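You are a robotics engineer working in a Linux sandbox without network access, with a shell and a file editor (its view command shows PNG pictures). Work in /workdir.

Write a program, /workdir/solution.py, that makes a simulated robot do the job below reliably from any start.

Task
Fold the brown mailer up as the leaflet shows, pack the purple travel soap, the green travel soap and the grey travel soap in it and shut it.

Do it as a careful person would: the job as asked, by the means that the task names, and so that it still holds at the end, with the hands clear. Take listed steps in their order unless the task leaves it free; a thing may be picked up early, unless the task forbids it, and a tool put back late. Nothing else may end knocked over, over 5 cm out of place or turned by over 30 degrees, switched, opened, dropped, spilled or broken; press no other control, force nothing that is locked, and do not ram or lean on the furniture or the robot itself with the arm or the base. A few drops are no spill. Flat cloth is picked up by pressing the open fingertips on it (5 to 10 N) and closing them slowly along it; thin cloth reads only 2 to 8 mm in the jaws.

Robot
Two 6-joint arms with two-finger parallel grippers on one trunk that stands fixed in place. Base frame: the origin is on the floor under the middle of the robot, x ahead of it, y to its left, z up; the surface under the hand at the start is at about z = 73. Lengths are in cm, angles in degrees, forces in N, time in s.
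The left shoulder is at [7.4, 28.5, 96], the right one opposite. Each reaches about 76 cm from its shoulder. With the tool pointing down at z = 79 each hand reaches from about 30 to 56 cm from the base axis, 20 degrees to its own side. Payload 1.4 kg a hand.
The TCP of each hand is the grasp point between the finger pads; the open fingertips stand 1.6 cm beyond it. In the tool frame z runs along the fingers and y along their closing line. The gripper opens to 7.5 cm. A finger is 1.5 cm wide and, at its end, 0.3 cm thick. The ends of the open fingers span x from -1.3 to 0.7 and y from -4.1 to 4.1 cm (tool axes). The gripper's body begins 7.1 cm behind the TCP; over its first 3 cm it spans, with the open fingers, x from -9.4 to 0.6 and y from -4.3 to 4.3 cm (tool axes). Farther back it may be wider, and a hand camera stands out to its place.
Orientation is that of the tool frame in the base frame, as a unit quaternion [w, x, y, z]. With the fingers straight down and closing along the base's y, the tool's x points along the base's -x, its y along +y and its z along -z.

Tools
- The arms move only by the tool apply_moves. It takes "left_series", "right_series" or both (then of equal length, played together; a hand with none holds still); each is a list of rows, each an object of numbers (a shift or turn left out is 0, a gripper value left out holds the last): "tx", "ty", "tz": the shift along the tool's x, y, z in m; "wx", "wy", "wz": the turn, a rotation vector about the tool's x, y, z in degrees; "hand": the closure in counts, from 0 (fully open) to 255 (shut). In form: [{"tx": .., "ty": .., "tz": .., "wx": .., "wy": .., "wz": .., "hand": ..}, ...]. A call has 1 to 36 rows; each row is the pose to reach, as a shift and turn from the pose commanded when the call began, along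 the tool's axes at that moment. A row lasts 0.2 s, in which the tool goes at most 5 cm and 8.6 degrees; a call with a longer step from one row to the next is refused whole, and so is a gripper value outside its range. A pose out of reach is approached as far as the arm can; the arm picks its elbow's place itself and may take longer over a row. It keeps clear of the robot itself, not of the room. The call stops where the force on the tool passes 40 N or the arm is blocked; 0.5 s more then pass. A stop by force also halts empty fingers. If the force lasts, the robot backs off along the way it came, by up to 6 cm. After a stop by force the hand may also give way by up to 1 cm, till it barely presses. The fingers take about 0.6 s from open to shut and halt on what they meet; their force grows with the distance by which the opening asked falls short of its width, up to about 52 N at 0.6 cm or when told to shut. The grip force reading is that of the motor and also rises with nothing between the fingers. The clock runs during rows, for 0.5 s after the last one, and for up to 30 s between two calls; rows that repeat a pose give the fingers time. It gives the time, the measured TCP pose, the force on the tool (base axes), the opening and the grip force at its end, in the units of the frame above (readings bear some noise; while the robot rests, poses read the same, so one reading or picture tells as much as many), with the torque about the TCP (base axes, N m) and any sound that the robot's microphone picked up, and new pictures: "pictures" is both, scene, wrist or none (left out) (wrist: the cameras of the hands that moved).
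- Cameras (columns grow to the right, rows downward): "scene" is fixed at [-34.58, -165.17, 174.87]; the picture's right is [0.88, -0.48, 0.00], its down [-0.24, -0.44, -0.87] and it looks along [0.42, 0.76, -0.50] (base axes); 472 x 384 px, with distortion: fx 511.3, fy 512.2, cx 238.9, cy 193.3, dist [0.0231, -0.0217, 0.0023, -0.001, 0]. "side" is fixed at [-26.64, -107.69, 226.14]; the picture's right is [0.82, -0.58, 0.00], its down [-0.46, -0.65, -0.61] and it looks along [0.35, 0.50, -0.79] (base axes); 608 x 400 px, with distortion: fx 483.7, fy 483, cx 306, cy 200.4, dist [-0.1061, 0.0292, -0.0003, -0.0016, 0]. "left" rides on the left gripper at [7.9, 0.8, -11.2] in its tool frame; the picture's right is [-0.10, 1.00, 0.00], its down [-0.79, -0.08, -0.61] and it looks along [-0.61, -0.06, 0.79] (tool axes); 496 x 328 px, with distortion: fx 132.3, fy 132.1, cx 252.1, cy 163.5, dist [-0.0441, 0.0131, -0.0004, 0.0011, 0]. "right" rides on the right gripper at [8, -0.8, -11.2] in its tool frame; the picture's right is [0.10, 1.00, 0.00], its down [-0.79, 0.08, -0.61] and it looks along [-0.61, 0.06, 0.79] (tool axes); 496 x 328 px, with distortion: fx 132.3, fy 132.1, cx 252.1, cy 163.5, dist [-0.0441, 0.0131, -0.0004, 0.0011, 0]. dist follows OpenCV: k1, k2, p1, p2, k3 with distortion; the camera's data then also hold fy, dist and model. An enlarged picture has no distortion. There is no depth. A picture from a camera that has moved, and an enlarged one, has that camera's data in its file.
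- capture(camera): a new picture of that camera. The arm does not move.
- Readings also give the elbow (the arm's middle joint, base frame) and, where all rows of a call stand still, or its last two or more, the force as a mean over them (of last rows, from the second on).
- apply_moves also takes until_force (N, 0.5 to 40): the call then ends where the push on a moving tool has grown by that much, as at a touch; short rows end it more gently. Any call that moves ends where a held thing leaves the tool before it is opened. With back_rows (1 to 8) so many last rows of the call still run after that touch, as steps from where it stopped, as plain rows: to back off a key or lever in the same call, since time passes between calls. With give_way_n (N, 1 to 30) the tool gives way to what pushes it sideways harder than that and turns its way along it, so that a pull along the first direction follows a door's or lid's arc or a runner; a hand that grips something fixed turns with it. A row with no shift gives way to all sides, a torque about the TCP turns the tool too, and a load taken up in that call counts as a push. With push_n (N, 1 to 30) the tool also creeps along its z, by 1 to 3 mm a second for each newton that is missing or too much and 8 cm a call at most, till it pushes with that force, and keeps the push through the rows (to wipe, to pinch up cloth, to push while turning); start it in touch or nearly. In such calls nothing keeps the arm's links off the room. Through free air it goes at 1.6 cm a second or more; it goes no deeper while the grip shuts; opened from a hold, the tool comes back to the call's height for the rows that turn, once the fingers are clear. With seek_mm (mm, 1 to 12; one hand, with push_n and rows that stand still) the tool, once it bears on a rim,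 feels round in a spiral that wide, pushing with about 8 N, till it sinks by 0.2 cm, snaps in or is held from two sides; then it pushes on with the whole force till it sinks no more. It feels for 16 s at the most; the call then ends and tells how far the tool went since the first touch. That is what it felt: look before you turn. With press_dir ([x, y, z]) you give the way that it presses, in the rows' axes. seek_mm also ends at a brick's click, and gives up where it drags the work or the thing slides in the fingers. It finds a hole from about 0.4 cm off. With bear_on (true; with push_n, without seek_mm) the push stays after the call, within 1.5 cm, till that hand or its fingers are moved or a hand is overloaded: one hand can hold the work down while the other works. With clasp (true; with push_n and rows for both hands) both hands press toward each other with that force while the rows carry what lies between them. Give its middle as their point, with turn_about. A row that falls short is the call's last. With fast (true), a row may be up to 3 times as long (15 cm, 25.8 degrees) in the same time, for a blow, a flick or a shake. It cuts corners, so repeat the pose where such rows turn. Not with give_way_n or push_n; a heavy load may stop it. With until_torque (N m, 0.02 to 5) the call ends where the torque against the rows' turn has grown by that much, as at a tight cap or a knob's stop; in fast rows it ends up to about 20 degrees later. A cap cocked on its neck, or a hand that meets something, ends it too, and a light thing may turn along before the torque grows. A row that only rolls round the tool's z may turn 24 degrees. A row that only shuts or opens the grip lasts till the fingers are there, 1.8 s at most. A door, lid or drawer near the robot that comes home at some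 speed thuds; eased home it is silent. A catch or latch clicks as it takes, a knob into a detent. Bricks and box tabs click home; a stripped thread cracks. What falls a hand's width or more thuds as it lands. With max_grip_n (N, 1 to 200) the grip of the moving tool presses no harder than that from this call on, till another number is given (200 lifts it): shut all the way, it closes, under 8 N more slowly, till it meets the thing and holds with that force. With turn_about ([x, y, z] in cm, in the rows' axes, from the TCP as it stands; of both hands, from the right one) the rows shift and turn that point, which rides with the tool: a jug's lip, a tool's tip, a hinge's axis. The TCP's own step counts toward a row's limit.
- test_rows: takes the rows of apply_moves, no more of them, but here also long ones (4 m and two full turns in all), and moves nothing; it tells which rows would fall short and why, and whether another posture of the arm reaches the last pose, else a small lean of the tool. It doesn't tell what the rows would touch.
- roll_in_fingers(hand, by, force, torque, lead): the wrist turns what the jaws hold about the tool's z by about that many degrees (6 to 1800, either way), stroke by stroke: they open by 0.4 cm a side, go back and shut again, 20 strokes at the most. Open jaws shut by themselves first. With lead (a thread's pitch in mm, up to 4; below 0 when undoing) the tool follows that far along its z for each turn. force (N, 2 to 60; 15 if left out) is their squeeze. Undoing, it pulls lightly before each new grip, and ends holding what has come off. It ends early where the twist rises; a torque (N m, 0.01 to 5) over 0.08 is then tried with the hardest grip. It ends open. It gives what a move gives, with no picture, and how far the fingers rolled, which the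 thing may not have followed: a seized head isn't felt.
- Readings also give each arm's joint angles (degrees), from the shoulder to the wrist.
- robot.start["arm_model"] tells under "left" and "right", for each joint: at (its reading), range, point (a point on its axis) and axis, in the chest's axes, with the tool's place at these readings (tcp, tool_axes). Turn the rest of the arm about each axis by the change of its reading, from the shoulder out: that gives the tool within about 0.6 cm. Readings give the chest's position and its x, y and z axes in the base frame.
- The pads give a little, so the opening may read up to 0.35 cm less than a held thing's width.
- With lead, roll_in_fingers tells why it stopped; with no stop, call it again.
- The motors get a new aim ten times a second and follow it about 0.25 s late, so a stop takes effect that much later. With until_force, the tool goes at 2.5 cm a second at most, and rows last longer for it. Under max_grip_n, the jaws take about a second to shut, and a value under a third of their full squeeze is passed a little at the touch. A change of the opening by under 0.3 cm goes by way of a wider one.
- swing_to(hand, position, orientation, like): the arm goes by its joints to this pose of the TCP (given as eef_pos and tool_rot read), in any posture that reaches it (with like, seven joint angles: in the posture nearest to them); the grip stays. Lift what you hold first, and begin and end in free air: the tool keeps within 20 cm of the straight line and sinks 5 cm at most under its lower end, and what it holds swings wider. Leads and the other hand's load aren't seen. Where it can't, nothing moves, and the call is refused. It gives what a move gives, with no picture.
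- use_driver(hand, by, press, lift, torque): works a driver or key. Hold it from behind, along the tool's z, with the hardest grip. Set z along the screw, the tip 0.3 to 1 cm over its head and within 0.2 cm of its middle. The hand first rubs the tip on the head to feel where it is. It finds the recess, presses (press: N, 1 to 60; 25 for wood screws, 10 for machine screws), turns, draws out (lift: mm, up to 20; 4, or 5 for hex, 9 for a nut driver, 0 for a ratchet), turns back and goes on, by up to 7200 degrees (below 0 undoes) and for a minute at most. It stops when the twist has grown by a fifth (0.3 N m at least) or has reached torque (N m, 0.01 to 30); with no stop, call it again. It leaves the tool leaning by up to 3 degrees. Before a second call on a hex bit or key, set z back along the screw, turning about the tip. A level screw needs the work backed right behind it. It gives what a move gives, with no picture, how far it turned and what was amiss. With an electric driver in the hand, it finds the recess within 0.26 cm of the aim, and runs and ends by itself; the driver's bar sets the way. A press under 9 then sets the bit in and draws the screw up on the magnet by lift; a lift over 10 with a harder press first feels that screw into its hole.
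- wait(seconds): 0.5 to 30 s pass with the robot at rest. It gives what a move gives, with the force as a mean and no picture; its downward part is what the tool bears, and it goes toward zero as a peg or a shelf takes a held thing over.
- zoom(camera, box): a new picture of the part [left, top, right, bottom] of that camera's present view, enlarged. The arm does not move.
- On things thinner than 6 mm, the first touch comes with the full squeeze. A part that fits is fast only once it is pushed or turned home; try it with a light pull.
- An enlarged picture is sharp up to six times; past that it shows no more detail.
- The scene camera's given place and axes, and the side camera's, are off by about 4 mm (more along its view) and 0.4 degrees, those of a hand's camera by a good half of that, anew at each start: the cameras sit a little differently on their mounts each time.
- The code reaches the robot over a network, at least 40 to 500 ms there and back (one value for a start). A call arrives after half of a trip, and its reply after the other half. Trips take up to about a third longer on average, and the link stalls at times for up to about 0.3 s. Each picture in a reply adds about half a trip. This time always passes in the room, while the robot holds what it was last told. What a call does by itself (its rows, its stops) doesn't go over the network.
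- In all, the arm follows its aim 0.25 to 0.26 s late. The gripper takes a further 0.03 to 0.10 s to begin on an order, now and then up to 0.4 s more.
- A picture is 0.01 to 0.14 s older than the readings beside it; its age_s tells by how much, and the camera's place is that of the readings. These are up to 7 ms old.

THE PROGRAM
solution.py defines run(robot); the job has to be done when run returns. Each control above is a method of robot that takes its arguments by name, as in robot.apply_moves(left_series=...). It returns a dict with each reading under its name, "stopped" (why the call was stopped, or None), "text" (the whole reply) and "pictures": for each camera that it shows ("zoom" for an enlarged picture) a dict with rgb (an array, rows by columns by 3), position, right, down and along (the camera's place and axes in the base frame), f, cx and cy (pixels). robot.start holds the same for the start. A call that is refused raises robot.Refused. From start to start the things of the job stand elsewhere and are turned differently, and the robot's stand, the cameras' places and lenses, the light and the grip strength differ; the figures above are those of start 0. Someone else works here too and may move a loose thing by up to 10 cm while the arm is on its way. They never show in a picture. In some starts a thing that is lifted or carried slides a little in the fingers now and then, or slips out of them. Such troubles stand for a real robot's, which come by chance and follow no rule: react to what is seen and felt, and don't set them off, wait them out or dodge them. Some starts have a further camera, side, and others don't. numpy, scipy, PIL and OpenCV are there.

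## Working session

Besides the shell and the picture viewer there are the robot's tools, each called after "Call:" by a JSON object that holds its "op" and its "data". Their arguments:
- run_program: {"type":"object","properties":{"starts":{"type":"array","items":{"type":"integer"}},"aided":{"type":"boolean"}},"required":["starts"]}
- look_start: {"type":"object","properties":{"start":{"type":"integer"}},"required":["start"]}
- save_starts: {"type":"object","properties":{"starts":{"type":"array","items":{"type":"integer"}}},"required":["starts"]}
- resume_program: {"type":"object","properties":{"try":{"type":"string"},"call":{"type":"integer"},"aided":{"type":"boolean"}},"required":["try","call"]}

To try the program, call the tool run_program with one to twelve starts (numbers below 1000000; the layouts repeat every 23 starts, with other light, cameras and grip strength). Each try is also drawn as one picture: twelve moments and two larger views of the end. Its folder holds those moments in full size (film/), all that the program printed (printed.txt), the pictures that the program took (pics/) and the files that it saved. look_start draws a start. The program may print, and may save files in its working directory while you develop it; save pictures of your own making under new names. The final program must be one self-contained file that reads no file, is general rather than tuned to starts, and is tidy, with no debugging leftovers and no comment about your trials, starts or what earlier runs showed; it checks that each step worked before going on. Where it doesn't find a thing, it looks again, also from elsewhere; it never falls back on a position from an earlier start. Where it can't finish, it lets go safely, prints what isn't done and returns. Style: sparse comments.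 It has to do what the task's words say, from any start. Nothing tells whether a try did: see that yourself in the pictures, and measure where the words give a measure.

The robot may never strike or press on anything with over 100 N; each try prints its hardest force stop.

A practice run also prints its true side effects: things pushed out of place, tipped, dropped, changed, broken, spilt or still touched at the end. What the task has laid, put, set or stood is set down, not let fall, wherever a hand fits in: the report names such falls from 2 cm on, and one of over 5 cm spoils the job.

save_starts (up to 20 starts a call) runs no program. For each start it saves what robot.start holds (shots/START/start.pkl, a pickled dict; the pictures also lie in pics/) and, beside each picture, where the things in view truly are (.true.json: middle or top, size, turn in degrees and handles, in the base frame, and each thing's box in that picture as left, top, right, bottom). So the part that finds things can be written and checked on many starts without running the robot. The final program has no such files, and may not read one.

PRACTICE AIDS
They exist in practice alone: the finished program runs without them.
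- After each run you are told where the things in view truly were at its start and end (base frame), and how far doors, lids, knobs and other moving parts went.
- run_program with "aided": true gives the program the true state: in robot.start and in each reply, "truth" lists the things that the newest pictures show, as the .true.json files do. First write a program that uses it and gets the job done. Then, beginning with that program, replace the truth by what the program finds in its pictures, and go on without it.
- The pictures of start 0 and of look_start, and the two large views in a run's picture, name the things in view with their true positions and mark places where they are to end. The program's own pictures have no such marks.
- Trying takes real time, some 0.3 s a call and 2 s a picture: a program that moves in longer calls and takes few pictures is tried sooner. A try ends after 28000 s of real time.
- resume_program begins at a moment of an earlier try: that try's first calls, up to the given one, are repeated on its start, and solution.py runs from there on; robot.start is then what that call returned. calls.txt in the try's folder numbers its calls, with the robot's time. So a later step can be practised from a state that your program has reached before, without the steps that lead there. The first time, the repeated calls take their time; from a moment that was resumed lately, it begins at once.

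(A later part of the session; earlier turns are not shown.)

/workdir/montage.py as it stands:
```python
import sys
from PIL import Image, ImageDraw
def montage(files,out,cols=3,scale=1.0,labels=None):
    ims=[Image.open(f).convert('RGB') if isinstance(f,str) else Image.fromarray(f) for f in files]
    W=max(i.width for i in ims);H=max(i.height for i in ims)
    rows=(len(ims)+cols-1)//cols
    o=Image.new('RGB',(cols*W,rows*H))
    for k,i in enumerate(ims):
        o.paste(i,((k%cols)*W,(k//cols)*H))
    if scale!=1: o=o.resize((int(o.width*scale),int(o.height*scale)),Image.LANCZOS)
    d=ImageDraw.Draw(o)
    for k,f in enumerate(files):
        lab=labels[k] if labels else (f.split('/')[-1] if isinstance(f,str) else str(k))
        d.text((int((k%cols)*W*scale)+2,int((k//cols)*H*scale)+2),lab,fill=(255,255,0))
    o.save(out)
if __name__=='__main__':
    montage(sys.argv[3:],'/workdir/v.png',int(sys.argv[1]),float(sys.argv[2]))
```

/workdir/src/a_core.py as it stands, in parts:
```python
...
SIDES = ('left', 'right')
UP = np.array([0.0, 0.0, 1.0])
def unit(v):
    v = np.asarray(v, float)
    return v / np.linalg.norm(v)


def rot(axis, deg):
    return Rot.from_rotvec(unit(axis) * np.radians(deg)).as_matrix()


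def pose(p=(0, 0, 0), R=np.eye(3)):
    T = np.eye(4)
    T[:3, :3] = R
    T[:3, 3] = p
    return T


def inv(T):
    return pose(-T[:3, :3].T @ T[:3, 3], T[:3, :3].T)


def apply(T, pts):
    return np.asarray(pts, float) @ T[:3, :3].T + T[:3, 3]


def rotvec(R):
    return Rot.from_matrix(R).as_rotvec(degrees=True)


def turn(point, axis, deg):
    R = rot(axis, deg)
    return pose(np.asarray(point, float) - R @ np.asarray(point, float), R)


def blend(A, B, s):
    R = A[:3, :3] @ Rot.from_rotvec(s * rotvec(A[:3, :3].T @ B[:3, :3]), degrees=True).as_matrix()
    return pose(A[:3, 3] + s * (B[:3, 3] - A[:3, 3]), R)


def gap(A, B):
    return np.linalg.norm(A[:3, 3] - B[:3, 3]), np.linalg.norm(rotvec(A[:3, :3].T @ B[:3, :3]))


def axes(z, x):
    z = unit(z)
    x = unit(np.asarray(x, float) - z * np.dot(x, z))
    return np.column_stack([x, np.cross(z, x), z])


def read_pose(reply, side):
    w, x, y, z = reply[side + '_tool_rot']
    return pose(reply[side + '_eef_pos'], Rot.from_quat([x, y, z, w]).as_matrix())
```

View /workdir/v.png

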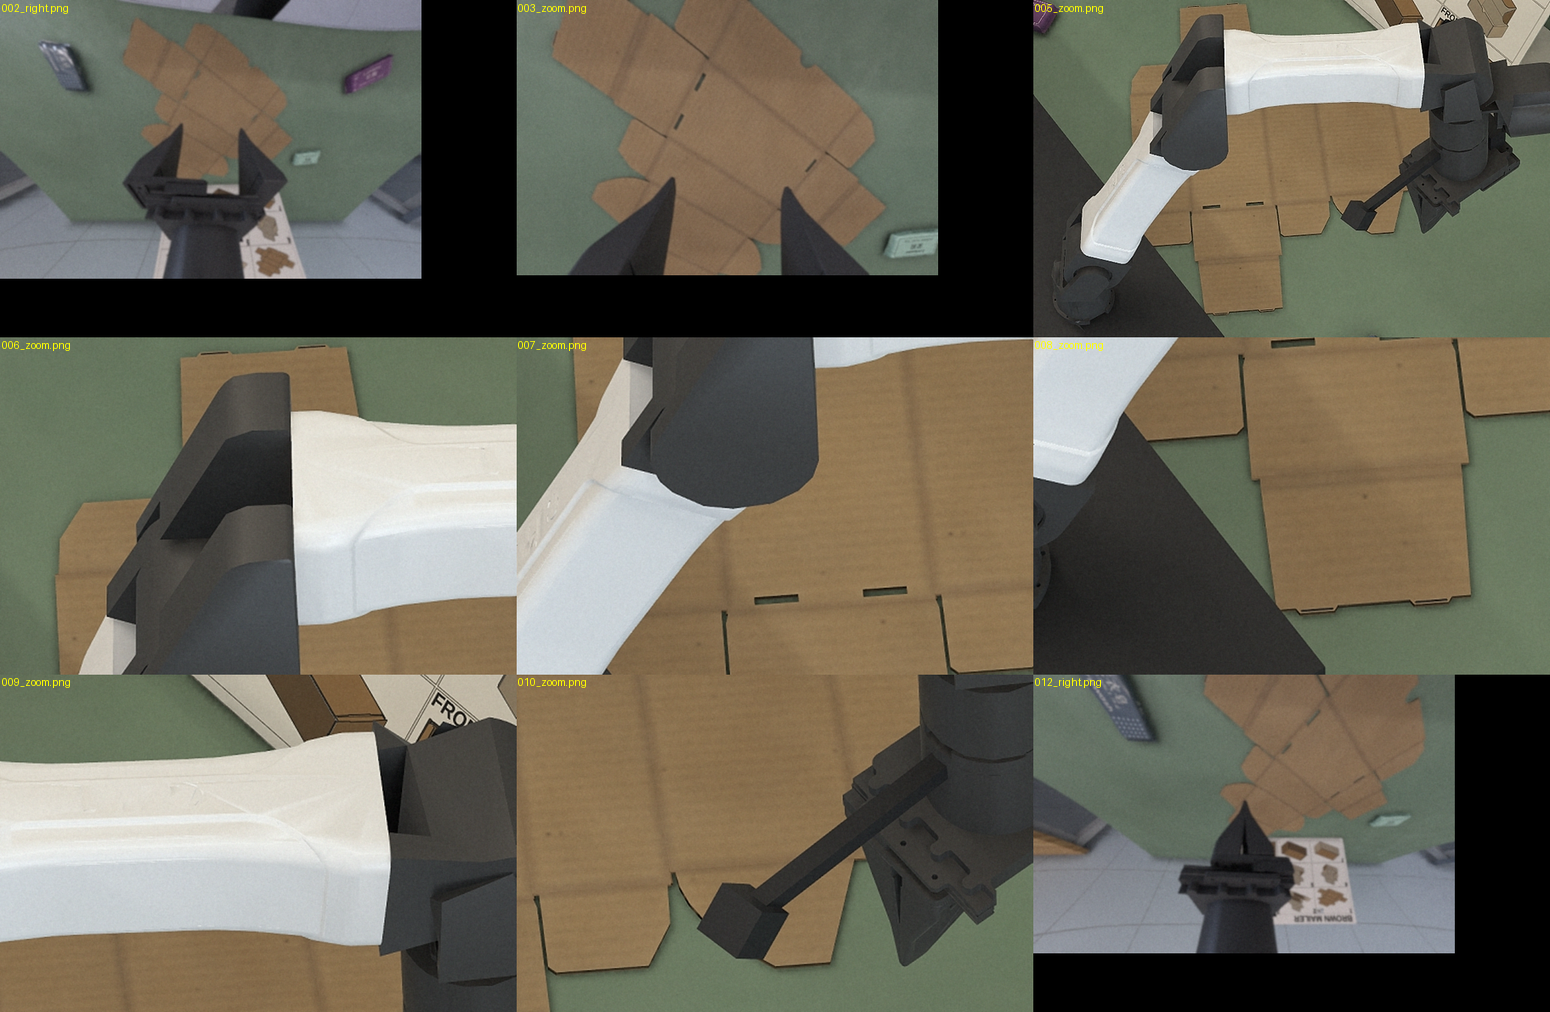

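```bash
cd /workdir; cat >> src/a_core.py <<'E'


class Arm:
    """Closed-form kinematics of one arm, from the model that the robot reports."""

    def __init__(self, start, side):
        m = start['arm_model'][side]
        chest = pose(start['chest position'], np.array(start['chest axes']).T)
        pts = apply(chest, m['point'])
        ax = np.array(m['axis']) @ chest[:3, :3].T
        tool = chest @ pose(m['tcp'], np.array(m['tool_axes']).T)
        q = m['at']
        self.base = np.array([pts[0][0], pts[0][1], pts[1][2]])
        self.offset = np.linalg.norm((pts[1] - pts[0])[:2])
        self.upper = np.linalg.norm(pts[3] - pts[1])
        self.fore = np.linalg.norm(pts[4] - pts[3])
        wrist = pts[5] + unit(ax[5]) * np.dot(pts[6] - pts[5], unit(ax[5]))
        self.link = np.linalg.norm(wrist - pts[4])
        self.wrist = apply(inv(tool), wrist)
        f = pts[4] - pts[3]
        self.crank = q[1] + q[3] - np.degrees(np.arctan2(np.linalg.norm(f[:2]), f[2]))
        self.range = np.array([m['range'][i] for i in (0, 1, 3, 4, 5, 6)])

    def solve(self, T):
        """Joint angles, the margin to the nearest limit (degrees), and the joints' places."""
        w = apply(T, self.wrist)
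        d = w - self.base
        yaw = np.arctan2(d[1], d[0])
        out = np.array([np.cos(yaw), np.sin(yaw), 0.0])
        lat = np.array([-out[1], out[0], 0.0])
        z = T[:3, 2]
        side = np.degrees(np.arcsin(np.clip(z @ lat, -1, 1)))
        pitch = np.arctan2(z @ out, z[2]) % (2 * np.pi)
        along = out * np.sin(pitch) + UP * np.cos(pitch)
        k = np.cross(lat, along)
        roll = np.degrees(np.arctan2(-T[:3, 1] @ k, T[:3, 0] @ k))
        p4 = w - self.link * along
        shoulder = self.base + self.offset * out
        r, h = (p4 - shoulder) @ out, (p4 - shoulder)[2]
        span = np.hypot(r, h)
        c = (span ** 2 - self.upper ** 2 - self.fore ** 2) / (2 * self.upper * self.fore)
        bend = np.arccos(np.clip(c, -1, 1))
        a = np.arctan2(r, h) - np.arctan2(self.fore * np.sin(bend), self.upper + self.fore * np.cos(bend))
        q2, q3 = np.degrees(a), np.degrees(bend) + self.crank
        q = np.array([np.degrees(yaw), q2, q3, np.degrees(pitch) - q2 - q3, 90 + side, roll])
        margin = min(np.min(q - self.range[:, 0]), np.min(self.range[:, 1] - q),
                     (self.upper + self.fore - 0.5 - span) * 4)
        elbow = shoulder + self.upper * (out * np.sin(a) + UP * np.cos(a))
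        return q, margin, np.array([shoulder, elbow, p4, w])
E
cat > t_ik.py <<'E'
import sys,pickle;sys.path.insert(0,'src')
from a_core import *
for s in (0,2,13):
    st=pickle.load(open(f'shots/{s}/start.pkl','rb'))
    for side in SIDES:
        A=Arm(st,side); q,m,P=A.solve(read_pose(st,side))
        print(side,q.round(1),st[side+'_joint angles'],m.round(1),P[1].round(2),st[side+'_elbow'])
print(vars(A))
r={'right_eef_pos':[37.52, -17.37, 92.67],'right_tool_rot':[-0.136, 0.0, 0.991, 0.0]}
print(A.solve(read_pose(r,'right'))[0].round(1),[17.4, 39.9, 0.0, 67.5, 87.6, 85.4, 16.8])
E
python3 t_ik.py
cat > src/x_dev.py <<'E'
from a_core import *
def rows(C,Ts,hand=None):
    out=[]
    for T in Ts:
        D=inv(C)@T; w=rotvec(D[:3,:3]); t=D[:3,3]/100
        r=dict(tx=t[0],ty=t[1],tz=t[2],wx=w[0],wy=w[1],wz=w[2])
        if hand is not None: r['hand']=hand
        out.append({k:float(v) for k,v in r.items()})
    return out
def project(cam,P):
    d=np.asarray(P,float)-cam['position']
    x=d@cam['right']/(d@cam['along']);y=d@cam['down']/(d@cam['along'])
    k1,k2,p1,p2,k3=cam.get('dist',np.zeros(5));r2=x*x+y*y;g=1+k1*r2+k2*r2*r2+k3*r2**3
    return np.stack([cam['cx']+cam['f']*(x*g+2*p1*x*y+p2*(r2+2*x*x)),cam['cy']+cam.get('fy',cam['f'])*(y*g+p1*(r2+2*y*y)+2*p2*x*y)],-1)
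class Dev:
    def __init__(s,robot,cams=None):
        s.robot=robot; s.C={k:read_pose(robot.start,k) for k in SIDES}; s.last=robot.start
        s.cams=cams or robot.start['pictures']
    def go(self,s,T,hand=None,v=3,w=7,**k):
        C=self.C
        d,a=gap(C[s],T); n=int(max(d/v,a/w))+1
        return self.path(s,[blend(C[s],T,(i+1)/n) for i in range(n)],hand,**k)
    def path(self,s,Ts,hand=None,**k):
        C=self.C;T=Ts[-1]
        r=self.robot.apply_moves(**{s+'_series':rows(C[s],Ts,hand)},**k)
        C[s]=T;self.last=r
        M=read_pose(r,s)
        extra=[l for l in r['text'].split('\n') if not l.startswith(('t:','left_','right_','chest','left joints allow','right joints allow'))]
        print(s,T[:3,3].round(2),'err',(M[:3,3]-T[:3,3]).round(2),rotvec(M[:3,:3]@T[:3,:3].T).round(1),r[s+'_ft_force'],r[s+'_gripper_width'],r['stopped'],r['t'],extra)
        return r
    def look(s,cam,P,size):
        c=s.cams[cam];uv=project(c,P);h,w=c['rgb'].shape[:2] if 'rgb' in c else c['shape']
        a=size*c['f']/np.linalg.norm(P-c['position'])/2;b=a*h/w
        u=np.clip(uv[0],a,w-a);v=np.clip(uv[1],b,h-b)
        return s.robot.zoom(camera=cam,box=[int(round(x)) for x in (u-a,v-b,u+a,v+b)])
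E
cat > solution.py <<'E'
import sys,os
sys.path.insert(0,'/workdir/src')
from x_dev import *
def run(robot):
    d=Dev(robot)
    D=axes([0,0,-1],[-1,0,0])
    d.go('left',pose([25,55,100],D))
    d.go('right',pose([22,-58,100],axes([0,0,-1],[-1,1,0])))
    m=[t for t in robot.start['truth'] if t['name']=='brown mailer'][0]
    B=pose(m['centre'],rot(UP,m['yaw']))
    for p,sz in (((0,8,0),75),((15,-5,0),30),((-15,-5,0),30),((10,20,0),30),((-10,20,0),30)):
        d.look('scene',apply(B,p),sz)
    c=d.cams['scene']
    P=np.array([40,-35,100.])
    v=unit(P-c['position'])
    for x,h in ((c['right'],0),(-v,0),(v,0),(v,255)):
        z=np.cross(v,c['right']); z=z*np.sign(z@c['down'])
        z=unit(z)
        d.go('right',pose(P,axes(z,x)),hand=h)
        d.C['right']=read_pose(d.last,'right')
        d.look('scene',apply(d.C['right'],[-2,0,-8]),32)
        print(d.last['right_eef_pos'],d.last['right_tool_rot'])
E
```

```text
left [-47.3  23.5  84.8  72.3  90.2 -47.1] [47.3, 23.6, 0.0, 84.6, 72.4, 90.3, 47.1] 15.7 [ 14.5   20.77 120.23] [14.52, 20.78, 120.18]
right [11.2  6.6 93.7 79.8 90.2 11.1] [11.2, 6.5, 0.0, 93.7, 79.8, 89.7, 11.1] 8.2 [ 10.92 -29.05 122.25] [10.9, -29.01, 122.22]
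left [36.9  4.5 94.8 80.2 90.8 36.8] [-36.9, 4.5, 0.0, 94.8, 80.2, 90.8, -36.8] 7.8 [  9.28  32.45 122.34] [9.29, 32.4, 122.31]
right [-29.3   4.6  96.7  78.2  89.4 -29.2] [-29.3, 4.6, 0.0, 96.6, 78.3, 90.6, -29.2] 9.8 [  9.58 -32.02 122.33] [9.62, -32.01, 122.28]
left [-14.   20.5  89.1  70.3  90.3 -14. ] [13.9, 20.5, 0.0, 89.0, 70.4, 90.3, 13.9] 17.7 [ 16.89  27.3  120.73] [16.89, 27.31, 120.7]
right [-34.1  24.7  83.2  71.6  89.2 -33.9] [-34.1, 24.7, 0.0, 83.3, 71.6, 90.7, -34.0] 16.4 [ 16.8  -37.3  119.98] [16.81, -37.29, 120.0]
{'base': array([  5.984 , -29.9912,  96.    ]), 'offset': np.float64(2.0024984795000482), 'upper': np.float64(26.404414495817168), 'fore': np.float64(25.218051576253472), 'link': np.float64(7.39943849453572), 'wrist': array([-4.39694553e+00,  3.97850813e-03, -1.66380941e+01]), 'crank': np.float64(13.755775071132305), 'range': array([[-148.,  173.],
       [ -88.,  118.],
       [   2.,  175.],
       [ -88.,   88.],
       [   2.,  178.],
       [-118.,  118.]])}
[17.4 39.9 67.5 87.5 94.6 16.8] [17.4, 39.9, 0.0, 67.5, 87.6, 85.4, 16.8]
```

Call:
{"op": "run_program", "data": {"starts": [15,22], "aided": true}}

```text
start 15: the program ran to its end; ended at 16 s after 15 calls; force stops 0; side effects: none; picture: runs/005_start15/film.png
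truly, at the start (base frame, cm): brown mailer middle [46.5, 14.8, 73.1], turned -125.0 degrees; travel soap middle [34.0, 35.4, 73.9], turned 109.0 degrees; brown mailer inside top [46.8, 14.5, 73.3], turned -125.0 degrees; travel soap middle [52.8, 43.6, 73.9], turned 165.0 degrees; travel soap middle [57.6, -22.9, 73.9], turned -29.0 degrees; brown mailer right inner wall middle [33.8, -3.1, 73.1], turned to 0.0 degrees (shut 90.0, open 0.0); brown mailer right wall top middle [36.1, 0.1, 73.1], turned to 0.0 degrees (shut 90.0, open 0.0); brown mailer right outer wall middle [38.4, 3.3, 73.1], turned to -0.0 degrees (shut 90.0, open 0.0); brown mailer right front ear middle [32.0, 9.8, 73.1], turned to -0.0 degrees (shut 90.0, open 0.0); brown mailer front wall middle [39.1, 20.0, 73.1], turned to -0.0 degrees (shut 90.0, open 0.0); brown mailer right back ear middle [46.6, -0.5, 73.1], turned to 0.0 degrees (shut 90.0, open 0.0); brown mailer left front ear middle [46.3, 30.0, 73.1], turned to -0.0 degrees (shut 90.0, open 0.0); brown mailer right lid wing middle [54.2, -5.3, 73.1], turned to 0.0 degrees (shut 90.0, open 0.0); brown mailer left outer wall middle [54.5, 26.2, 73.1], turned to -0.0 degrees (shut 90.0, open 0.0); brown mailer back wall middle [53.9, 9.5, 73.1], turned to -0.0 degrees (shut 90.0, open 0.0); brown mailer left wall top middle [56.8, 29.5, 73.1], turned to 0.0 degrees (shut 90.0, open 0.0)
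truly, at the end (base frame, cm): brown mailer middle [46.5, 14.8, 73.1], turned -125.0 degrees; travel soap middle [34.0, 35.4, 73.9], turned 109.0 degrees; brown mailer inside top [46.8, 14.5, 73.3], turned -125.0 degrees; travel soap middle [52.8, 43.6, 73.9], turned 165.0 degrees; travel soap middle [57.6, -22.9, 73.9], turned -29.0 degrees; brown mailer left front ear middle [46.3, 30.0, 73.1], turned to -0.0 degrees (shut 90.0, open 0.0)
truly, parts that move: brown mailer right inner wall turns from 90 (shut) to 0 (open) degrees: 0 at the start, 0 to 0 on the way, 0 at the end; brown mailer right wall top turns from 90 (shut) to 0 (open) degrees: 0 at the start, 0 to 0 on the way, 0 at the end; brown mailer right outer wall turns from 90 (shut) to 0 (open) degrees: -0 at the start, -0 to -0 on the way, -0 at the end; brown mailer right front ear turns from 90 (shut) to 0 (open) degrees: -0 at the start, -0 to -0 on the way, -0 at the end; brown mailer front wall turns from 90 (shut) to 0 (open) degrees: -0 at the start, -0 to -0 on the way, -0 at the end; brown mailer right back ear turns from 90 (shut) to 0 (open) degrees: 0 at the start, 0 to 0 on the way, 0 at the end; brown mailer left front ear turns from 90 (shut) to 0 (open) degrees: -0 at the start, -0 to -0 on the way, -0 at the end; brown mailer right lid wing turns from 90 (shut) to 0 (open) degrees: 0 at the start, 0 to 0 on the way, 0 at the end
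left [ 25.  55. 100.] err [-0.22 -0.16  0.01] [0.6 0.3 0. ] [-1.4, -3.4, -1.8] 7.51 None 2.6 []
right [ 22. -58. 100.] err [ 0.2  -0.03  0.02] [-0.  -0.1 -0.2] [-0.3, 2.7, -1.9] 7.51 None 7.0 []
right [ 40. -35. 100.] err [-4.86 -6.43 -0.18] [10.6 24.  30.1] [-0.4, -0.5, -1.1] 7.51 None 12.0 ['right hand out of reach, approached as far as the arm can: row 17 (row 17: joint 6 at its end (1 is at the shoulder); short by 1.4 cm and 6.0 degrees)']
[35.14, -41.43, 99.82] [0.529, 0.787, 0.316, -0.01]
right [ 40. -35. 100.] err [-4.65 -6.54  0.04] [ -7.3 104.4  51. ] [-0.1, 0.4, 0.1] 7.51 None 13.0 ['right hand out of reach, approached as far as the arm can: row 1 (row 1: joint 6 at its end (1 is at the shoulder); short by 0.5 cm and 6.0 degrees)']
[35.35, -41.54, 100.04] [0.532, 0.788, 0.311, -0.004]
right [ 40. -35. 100.] err [-4.34 -5.98 -0.12] [ 21.1 -59.2  -2.6] [-0.9, -1.6, -0.9] 7.51 None 14.3 ['right hand out of reach, approached as far as the arm can: row 2 (row 2: joint 6 at its end (1 is at the shoulder); short by 1.0 cm and 7.0 degrees)']
[35.66, -40.98, 99.88] [0.528, 0.774, 0.346, -0.052]
right [ 40. -35. 100.] err [-3.84 -5.61 -0.17] [ 19.  -52.5  -2.1] [0.3, -0.8, -0.9] 0.0 None 15.4 ['right hand out of reach, approached as far as the arm can: row 2 (row 2: joint 6 at its end (1 is at the shoulder); short by 0.9 cm and 7.0 degrees)']
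[36.16, -40.61, 99.83] [0.522, 0.757, 0.379, -0.101]

start 22: the program ran to its end; ended at 21 s after 15 calls; force stops 0; side effects: none; picture: runs/005_start22/film.png
truly, at the start (base frame, cm): brown mailer middle [34.9, -7.8, 73.1], turned -154.0 degrees; travel soap middle [32.5, 23.6, 73.9], turned -159.0 degrees; brown mailer inside top [35.1, -8.2, 73.3], turned -154.0 degrees; travel soap middle [54.9, 36.5, 73.9], turned 106.0 degrees; travel soap middle [29.1, -41.1, 73.9], turned 120.0 degrees; brown mailer right back ear middle [27.8, -21.3, 73.1], turned to 0.0 degrees (shut 90.0, open 0.0); brown mailer right outer wall middle [22.4, -14.0, 73.1], turned to -0.0 degrees (shut 90.0, open 0.0); brown mailer back wall middle [38.9, -15.9, 73.1], turned to -0.0 degrees (shut 90.0, open 0.0); brown mailer right wall top middle [18.8, -15.7, 73.1], turned to -0.0 degrees (shut 90.0, open 0.0); brown mailer right front ear middle [19.9, -5.3, 73.1], turned to -0.0 degrees (shut 90.0, open 0.0); brown mailer right lid wing middle [32.2, -29.1, 73.1], turned to 0.0 degrees (shut 90.0, open 0.0); brown mailer front wall middle [31.0, 0.3, 73.1], turned to -0.0 degrees (shut 90.0, open 0.0); brown mailer right inner wall middle [15.3, -17.5, 73.1], turned to -0.0 degrees (shut 90.0, open 0.0); brown mailer lid middle [42.9, -23.9, 73.1], turned to -0.0 degrees (shut 90.0, open 0.0); brown mailer left back ear middle [50.0, -10.3, 73.1], turned to 0.0 degrees (shut 90.0, open 0.0); brown mailer left front ear middle [42.1, 5.7, 73.1], turned to -0.0 degrees (shut 90.0, open 0.0)
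truly, at the end (base frame, cm): brown mailer middle [34.9, -7.8, 73.1], turned -154.0 degrees; travel soap middle [32.5, 23.6, 73.9], turned -159.0 degrees; brown mailer inside top [35.1, -8.2, 73.3], turned -154.0 degrees; travel soap middle [54.9, 36.5, 73.9], turned 106.0 degrees; travel soap middle [29.1, -41.1, 73.9], turned 120.0 degrees; brown mailer tuck flap middle [46.6, -31.6, 73.1], turned to -0.0 degrees (shut 90.0, open 0.0); brown mailer right lid wing middle [32.2, -29.1, 73.1], turned to 0.0 degrees (shut 90.0, open 0.0); brown mailer lid middle [42.9, -23.9, 73.1], turned to -0.0 degrees (shut 90.0, open 0.0); brown mailer right back ear middle [27.8, -21.3, 73.1], turned to 0.0 degrees (shut 90.0, open 0.0); brown mailer back wall middle [38.9, -15.9, 73.1], turned to -0.0 degrees (shut 90.0, open 0.0); brown mailer left lid wing middle [53.5, -18.6, 73.1], turned to 0.0 degrees (shut 90.0, open 0.0); brown mailer left back ear middle [50.0, -10.3, 73.1], turned to 0.0 degrees (shut 90.0, open 0.0); brown mailer right outer wall middle [22.4, -14.0, 73.1], turned to -0.0 degrees (shut 90.0, open 0.0); brown mailer right wall top middle [18.8, -15.7, 73.1], turned to -0.0 degrees (shut 90.0, open 0.0); brown mailer right inner wall middle [15.3, -17.5, 73.1], turned to -0.0 degrees (shut 90.0, open 0.0); brown mailer left outer wall middle [47.5, -1.6, 73.1], turned to -0.0 degrees (shut 90.0, open 0.0)
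truly, parts that move: brown mailer right back ear turns from 90 (shut) to 0 (open) degrees: 0 at the start, 0 to 0 on the way, 0 at the end; brown mailer right outer wall turns from 90 (shut) to 0 (open) degrees: -0 at the start, -0 to -0 on the way, -0 at the end; brown mailer back wall turns from 90 (shut) to 0 (open) degrees: -0 at the start, -0 to -0 on the way, -0 at the end; brown mailer right wall top turns from 90 (shut) to 0 (open) degrees: -0 at the start, -0 to -0 on the way, -0 at the end; brown mailer right front ear turns from 90 (shut) to 0 (open) degrees: -0 at the start, -0 to -0 on the way, -0 at the end; brown mailer right lid wing turns from 90 (shut) to 0 (open) degrees: 0 at the start, 0 to 0 on the way, 0 at the end; brown mailer front wall turns from 90 (shut) to 0 (open) degrees: -0 at the start, -0 to -0 on the way, -0 at the end; brown mailer right inner wall turns from 90 (shut) to 0 (open) degrees: -0 at the start, -0 to -0 on the way, -0 at the end
left [ 25.  55. 100.] err [ 0.02 -0.11 -0.03] [ 0.5  0.1 -0.1] [1.0, 0.4, -0.7] 7.49 None 3.7 []
right [ 22. -58. 100.] err [-0.01  0.12  0.03] [ 0.  -0.  -0.2] [-0.5, 2.1, -2.2] 7.49 None 7.5 []
right [ 40. -35. 100.] err [-5.23 -6.93 -0.01] [ 3.8  8.2 40.2] [0.3, -1.0, -0.2] 7.49 None 13.8 ['right hand out of reach, approached as far as the arm can: row 15 (row 15: joint 6 at its end (1 is at the shoulder); short by 1.4 cm and 7.0 degrees)']
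[34.77, -41.93, 99.99] [0.17, 0.928, 0.33, -0.001]
right [ 40. -35. 100.] err [-5.25 -6.99  0.01] [ -3.2  45.6 125.7] [0.3, -0.3, 0.0] 7.49 None 15.3 ['right hand out of reach, approached as far as the arm can: row 1 (row 1: joint 6 at its end (1 is at the shoulder); short by 0.5 cm and 6.0 degrees)']
[34.75, -41.99, 100.01] [0.17, 0.929, 0.329, -0.001]
right [ 40. -35. 100.] err [-0.28  0.09 -0.02] [ 0.1 -0.2 -0.4] [-2.4, -0.6, -2.0] 7.49 None 18.1 []
[39.72, -34.91, 99.98] [0.151, 0.729, 0.651, -0.147]
right [ 40. -35. 100.] err [0.11 0.   0.  ] [-0.2  0.2  0. ] [-0.2, 0.4, -0.5] 0.0 None 20.1 []
[40.11, -35.0, 100.0] [0.151, 0.726, 0.654, -0.151]
```

```bash
cd /workdir; cat > tools.py <<'E'
import sys,json,glob,pickle;sys.path.insert(0,'/workdir/src')
from x_dev import *
from PIL import Image
from montage import montage
def load(f):
    c=json.load(open(f[:-4]+'.json'));c={k:(np.array(v) if isinstance(v,list) else v) for k,v in c.items()}
    c['rgb']=np.array(Image.open(f).convert('RGB'));return c
def rectify(c,B,x0,x1,y0,y1,ppc,z=0.15):
    X,Y=np.meshgrid(np.arange(x0,x1,1/ppc),np.arange(y1,y0,-1/ppc))
    uv=project(c,apply(B,np.stack([X,Y,0*X+z],-1))).astype(np.float32)
    return cv2.remap(c['rgb'],uv[...,0],uv[...,1],cv2.INTER_CUBIC)
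E
python3 -c "
from tools import *
fs=sorted(glob.glob('runs/005_start15/pics/*zoom.png'))
B=pose([46.5,14.8,73.15],rot(UP,-125))
ims=[]
for f,(x0,x1,y0,y1) in ((fs[1],(0,28,-14,14)),(fs[3],(-4,24,4,32))):
    im=rectify(load(f),B,x0,x1,y0,y1,30)
    for x in range(x0,x1,2): cv2.line(im,((x-x0)*30,0),((x-x0)*30,8),(255,255,0)); cv2.putText(im,str(x),((x-x0)*30+2,20),0,0.4,(255,255,0))
    for y in range(y0,y1,2): cv2.line(im,(0,(y1-y)*30),(8,(y1-y)*30),(255,255,0)); cv2.putText(im,str(y),(10,(y1-y)*30),0,0.4,(255,255,0))
    ims.append(im)
montage(ims,'v.png',2,1)
fs=sorted(glob.glob('runs/005_start22/pics/*zoom.png'))
montage([fs[5],fs[7],fs[8]],'v2.png',3,1.1)
"
```

```text
(no output)
```

View /workdir/v.png

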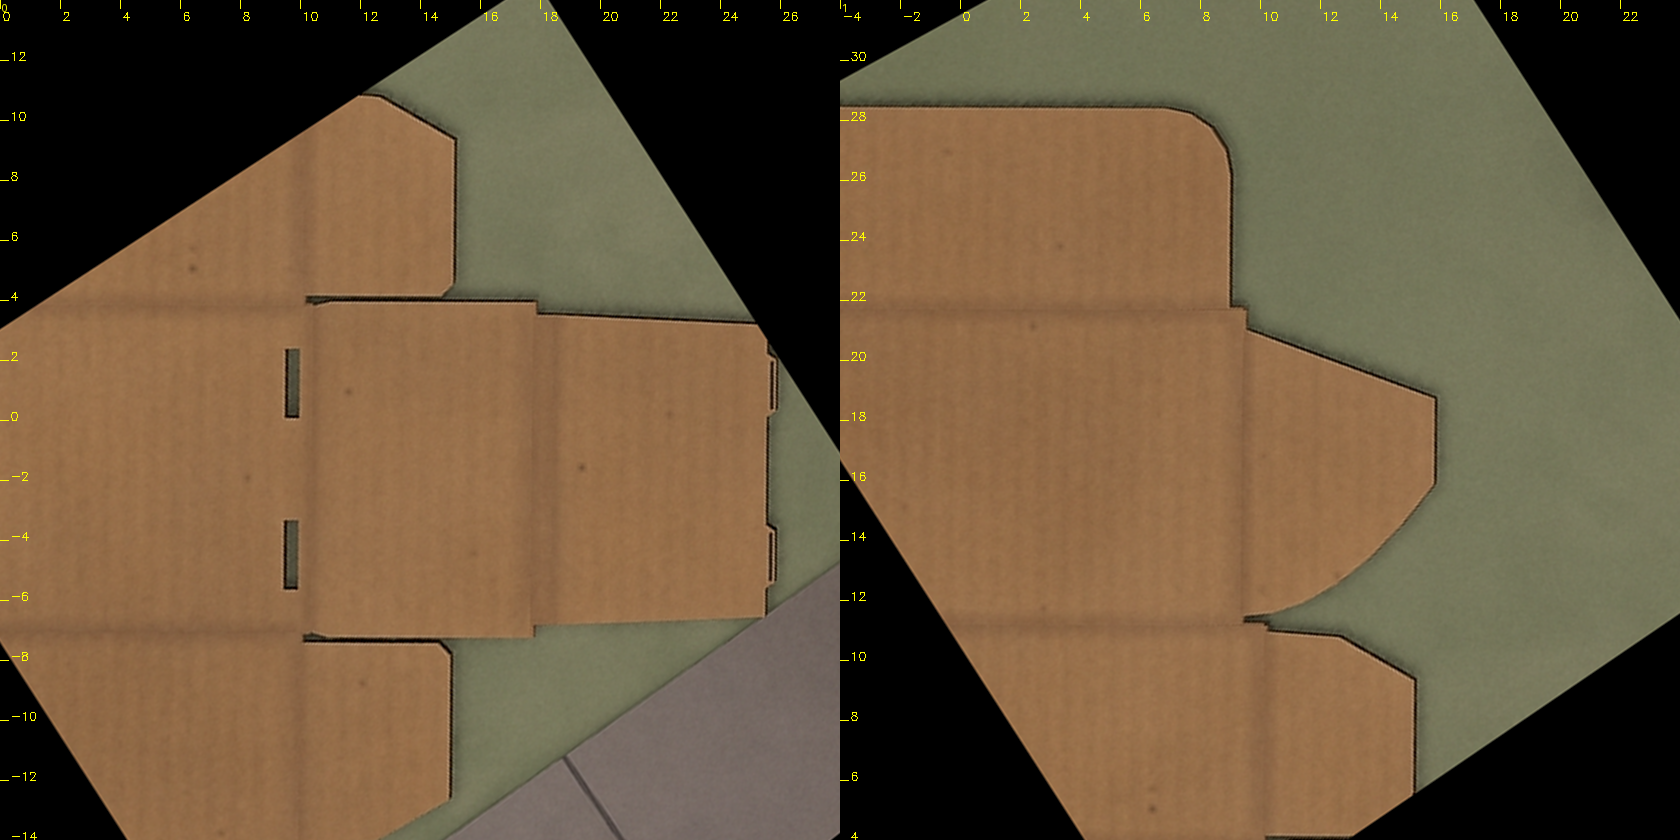

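View /workdir/v2.png

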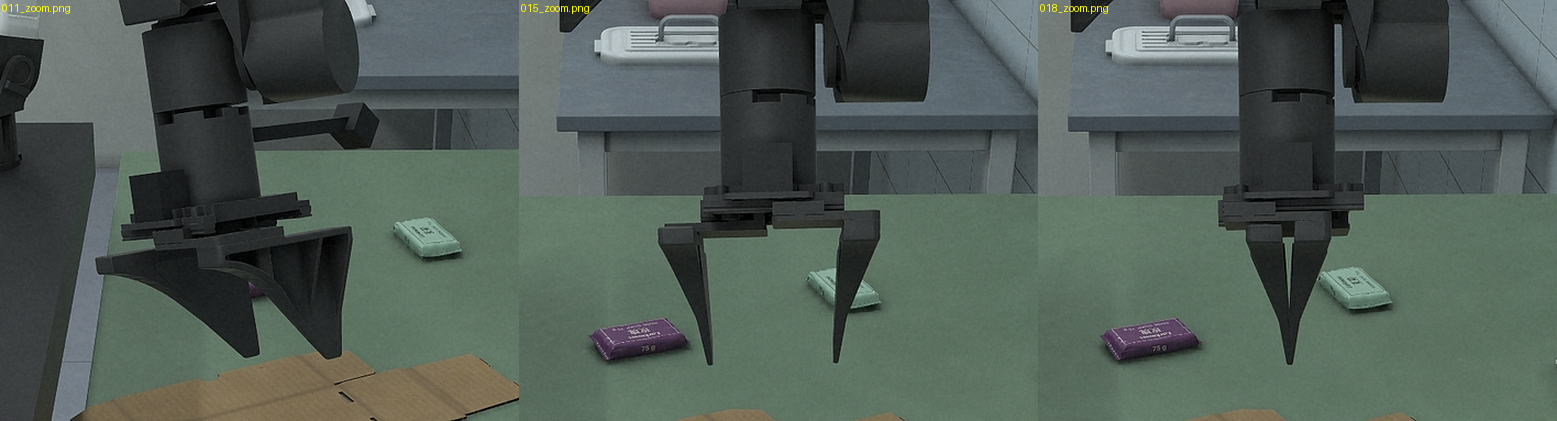

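```bash
cd /workdir; cat > src/b_model.py <<'E'
from a_core import *

# The blank in its own frame: x to the right, y towards the lid, z up from the table.
CARD = 0.3
HALF_OUTLINES = {
    'base': (None, None, [(10.33, -5.4), (10.33, 5.4)]),
    'front': ('base', (0, -5.4), [(10.0, -12.68), (10.0, -5.4)]),
    'back': ('base', (0, 5.4), [(10.0, 5.4), (10.0, 12.68)]),
    'lid': ('back', (0, 12.68), [(9.22, 12.68), (9.22, 23.18)]),
    'tuck': ('lid', (0, 23.18), [(8.72, 23.18), (8.72, 27.7), (8.55, 28.55), (8.05, 29.3), (7.3, 29.8), (6.4, 29.98)]),
}
SIDE_OUTLINES = {
    'outer': ('base', 10.33, [(10.33, -5.55), (17.63, -5.55), (17.63, 5.55), (10.33, 5.55)]),
    'top': ('outer', 17.63, [(17.63, -5.2), (18.33, -5.2), (18.33, 5.2), (17.63, 5.2)]),
    'inner': ('top', 18.33, [(18.33, -5.18), (25.45, -4.9), (25.45, 4.9), (18.33, 5.18)]),
    'ear_f': ('front', 10.0, [(10.0, -12.52), (12.5, -12.35), (14.95, -10.95), (14.95, -6.1), (14.55, -5.72), (10.0, -5.72)]),
    'ear_b': ('back', 10.0, [(10.0, 5.72), (14.55, 5.72), (14.95, 6.1), (14.95, 10.95), (12.5, 12.35), (10.0, 12.52)]),
    'wing': ('lid', 9.22, [(9.22, 13.0), (10.3, 13.2), (11.4, 13.7), (12.8, 14.7), (14.2, 16.0), (15.55, 17.5),
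                           (15.55, 20.35), (9.22, 22.6)]),
}
SIGN = {'R': 1, 'L': -1}


def build_panels():
    panels = {}
    for name, (parent, pivot, half) in HALF_OUTLINES.items():
        outline = half + [(-x, y) for x, y in half[::-1]]
        panels[name] = (parent, pivot and np.array([*pivot, CARD / 2]), pivot and unit([0, pivot[1], 0]), np.array(outline))
    for s, k in SIGN.items():
        for name, (parent, x, outline) in SIDE_OUTLINES.items():
            parent = parent + s if parent in SIDE_OUTLINES else parent
            outline = np.array(outline)[::k] * [k, 1]
            panels[name + s] = (parent, np.array([k * x, 0, CARD / 2]), np.array([k, 0.0, 0]), outline)
    return panels


PANELS = build_panels()
HINGES = [n for n in PANELS if n != 'base']
FLAT = {n: 0.0 for n in HINGES}


def panel_frames(angles):
    """For each panel, the transform from its place in the flat blank to its place when folded."""
    frames = {'base': np.eye(4)}
    for name in HINGES:
        parent, pivot, out, _ = PANELS[name]
        frames[name] = frames[parent] @ turn(pivot, np.cross(out, UP), angles[name])
    return frames


def inside(poly, xy, margin=0.0):
    e = np.roll(poly, -1, 0) - poly
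    n = np.column_stack([e[:, 1], -e[:, 0]]) / np.linalg.norm(e, axis=1)[:, None]
    return np.max(xy @ n.T - np.sum(poly * n, 1), axis=-1) < margin
E
cat > src/c_vis0.py <<'E'
from b_model import *
from x_dev import project
from scipy.ndimage import map_coordinates, gaussian_filter
def flat_outline(step=0.6):
    P=[];N=[]
    for name,(_,_,_,poly) in PANELS.items():
        for a,b in zip(poly,np.roll(poly,-1,0)):
            L=np.linalg.norm(b-a);n=np.array([(b-a)[1],-(b-a)[0]])/L
            k=max(1,int(L/step))
            for s in (np.arange(k)+.5)/k:
                p=a+s*(b-a)
                if not any(inside(q[3],p+n*d,0.1) for q in PANELS.values() for d in (0.4,0.8)):
                    P.append([*p,0.2]);N.append([*n,0])
    return np.array(P),np.array(N)
OP,ON=flat_outline()
def cam_pose(c): 
    R=np.column_stack([c['right'],c['down'],c['along']]);u,_,v=np.linalg.svd(R)
    return pose(c['position'],u@v)
def with_pose(c,T):
    d=dict(c);d['position']=T[:3,3];d['right'],d['down'],d['along']=T[:3,:3].T;return d
def delta(x): return pose(x[:3],Rot.from_rotvec(x[3:6],degrees=True).as_matrix())
def fit_cam(c,B,debug=False):
    im=gaussian_filter(c['rgb'].astype(float),(0.8,0.8,0));S=im.sum(2)+15
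    ch=(im[...,0]-im[...,1])/S
    T0=cam_pose(c);x=np.zeros(6);P=apply(B,OP);Q=apply(B,OP+0.1*ON)
    h,w=ch.shape
    for rad in (30,20,12,6,4,3):
        cc=with_pose(c,T0@delta(x));uv=project(cc,P);
        t=project(cc,apply(B,OP+0.1*np.cross(ON,UP)))-uv;n=np.column_stack([t[:,1],-t[:,0]]);n/=np.linalg.norm(n,axis=1)[:,None]
        n*=np.sign(np.sum(n*(project(cc,Q)-uv),1))[:,None]
        s=np.arange(-rad-3,rad+3.1,0.5)
        pts=uv[:,None]+s[None,:,None]*n[:,None]
        v=map_coordinates(ch,[pts[...,1],pts[...,0]],order=1,cval=np.nan)
        g=v[:,:-4]-v[:,4:];g=np.nan_to_num(g);sc=s[2:-2]
        lo=np.nan_to_num(v[:,12:]);hi=np.nan_to_num(v[:,:-12])
        g=g[:,4:-4];sc=sc[4:-4]
        g=np.where((hi>0.05)&(lo<-0.012),g,0)
        k=g.argmax(1);ok=(g.max(1)>0.02)&((P-cc['position'])@cc['along']>2)
        if ok.sum()<20: return None,ok.sum(),9
        wg=np.clip(g-0.5*g.max(1)[:,None],0,None)*(abs(sc[None]-sc[k][:,None])<2.6)
        off=(wg*sc).sum(1)/(wg.sum(1)+1e-9)
        tgt=uv+off[:,None]*n
        f=lambda x:np.r_[np.sum((project(with_pose(c,T0@delta(x)),P[ok])-tgt[ok])*n[ok],1),x[:3]*0.3,x[3:]*0.1]
        r=least_squares(f,x,loss='soft_l1' if rad>10 else 'cauchy',f_scale=max(rad/6,0.6));x=r.x
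    res=r.fun[:-6]
    if debug:
        return T0@delta(x),ok,res,tgt,n
    return T0@delta(x),ok.sum(),np.median(abs(res))
def true_box(things):
    A=[];Bp=[]
    m=[t for t in things if t['name']=='brown mailer'][0]
    B=pose([*m['centre'][:2],73.0],rot(UP,m['yaw']))
    ref={'front wall':(0,-9.04),'back wall':(0,9.04),'lid':(0,17.93),'':(0,0)}
    for s,k in (('left',-1),('right',1)):
        ref.update({s+' outer wall':(k*14.0,0),s+' wall top':(k*17.98,0),s+' inner wall':(k*21.9,0),s+' front ear':(k*12.4,-8.91),s+' back ear':(k*12.4,8.91)})
    for t in things:
        n=t['name'][13:]
        if t['name'].startswith('brown mailer') and n in ref and abs(t.get('now',0))<2 and t['centre'][2]<73.3: A.append([*ref[n],0]);Bp.append(t['centre'][:2])
    if len(A)<3: return B
    f=lambda x:(apply(pose([x[0],x[1],73],rot(UP,x[2])),A)[:,:2]-Bp).ravel()
    x=least_squares(f,[*m['centre'][:2],m['yaw']]).x
    return pose([x[0],x[1],73],rot(UP,x[2]))
E
cat > solution.py <<'E'
import sys,os,pickle
sys.path.insert(0,'/workdir/src')
from c_vis0 import *
from x_dev import *
def run(robot):
    d=Dev(robot); B=true_box(robot.start['truth'])
    D=axes([0,0,-1],[-1,0,0]); rng=np.random.default_rng(1)
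    log=[]
    park={'left':pose([28,45,98],D),'right':pose([28,-45,98],D)}
    d.go('left',park['left'])
    for s in ('right','left'):
        A=Arm(robot.start,s);n=0
        while n<22:
            p=apply(B,[rng.uniform(-12,12),rng.uniform(-8,10),rng.uniform(6,16)])
            o=unit((p-A.base)*[1,1,0])
            R=rot(np.cross(UP,o),rng.uniform(-40,5))@rot(o,rng.uniform(-30,30))@rot(UP,rng.uniform(-90,90))@axes(-UP,-o)
            T=pose(p,R)
            if min(A.solve(blend(d.C[s],T,u))[1] for u in np.linspace(0.1,1,10))<5 or apply(T,[8,0,-11])[2]<83: continue
            n+=1
            r=d.go(s,T,hand=255 if n%4 else 0)
            z=robot.zoom(camera=s,box=[99,10,397,207])['pictures']['zoom']
            log.append((s,T,{k:v for k,v in r.items() if k!='pictures'},z))
        d.go(s,park[s])
    pickle.dump((robot.start,B,log),open('log.pkl','wb'))
E
```

```text
(no output)
```

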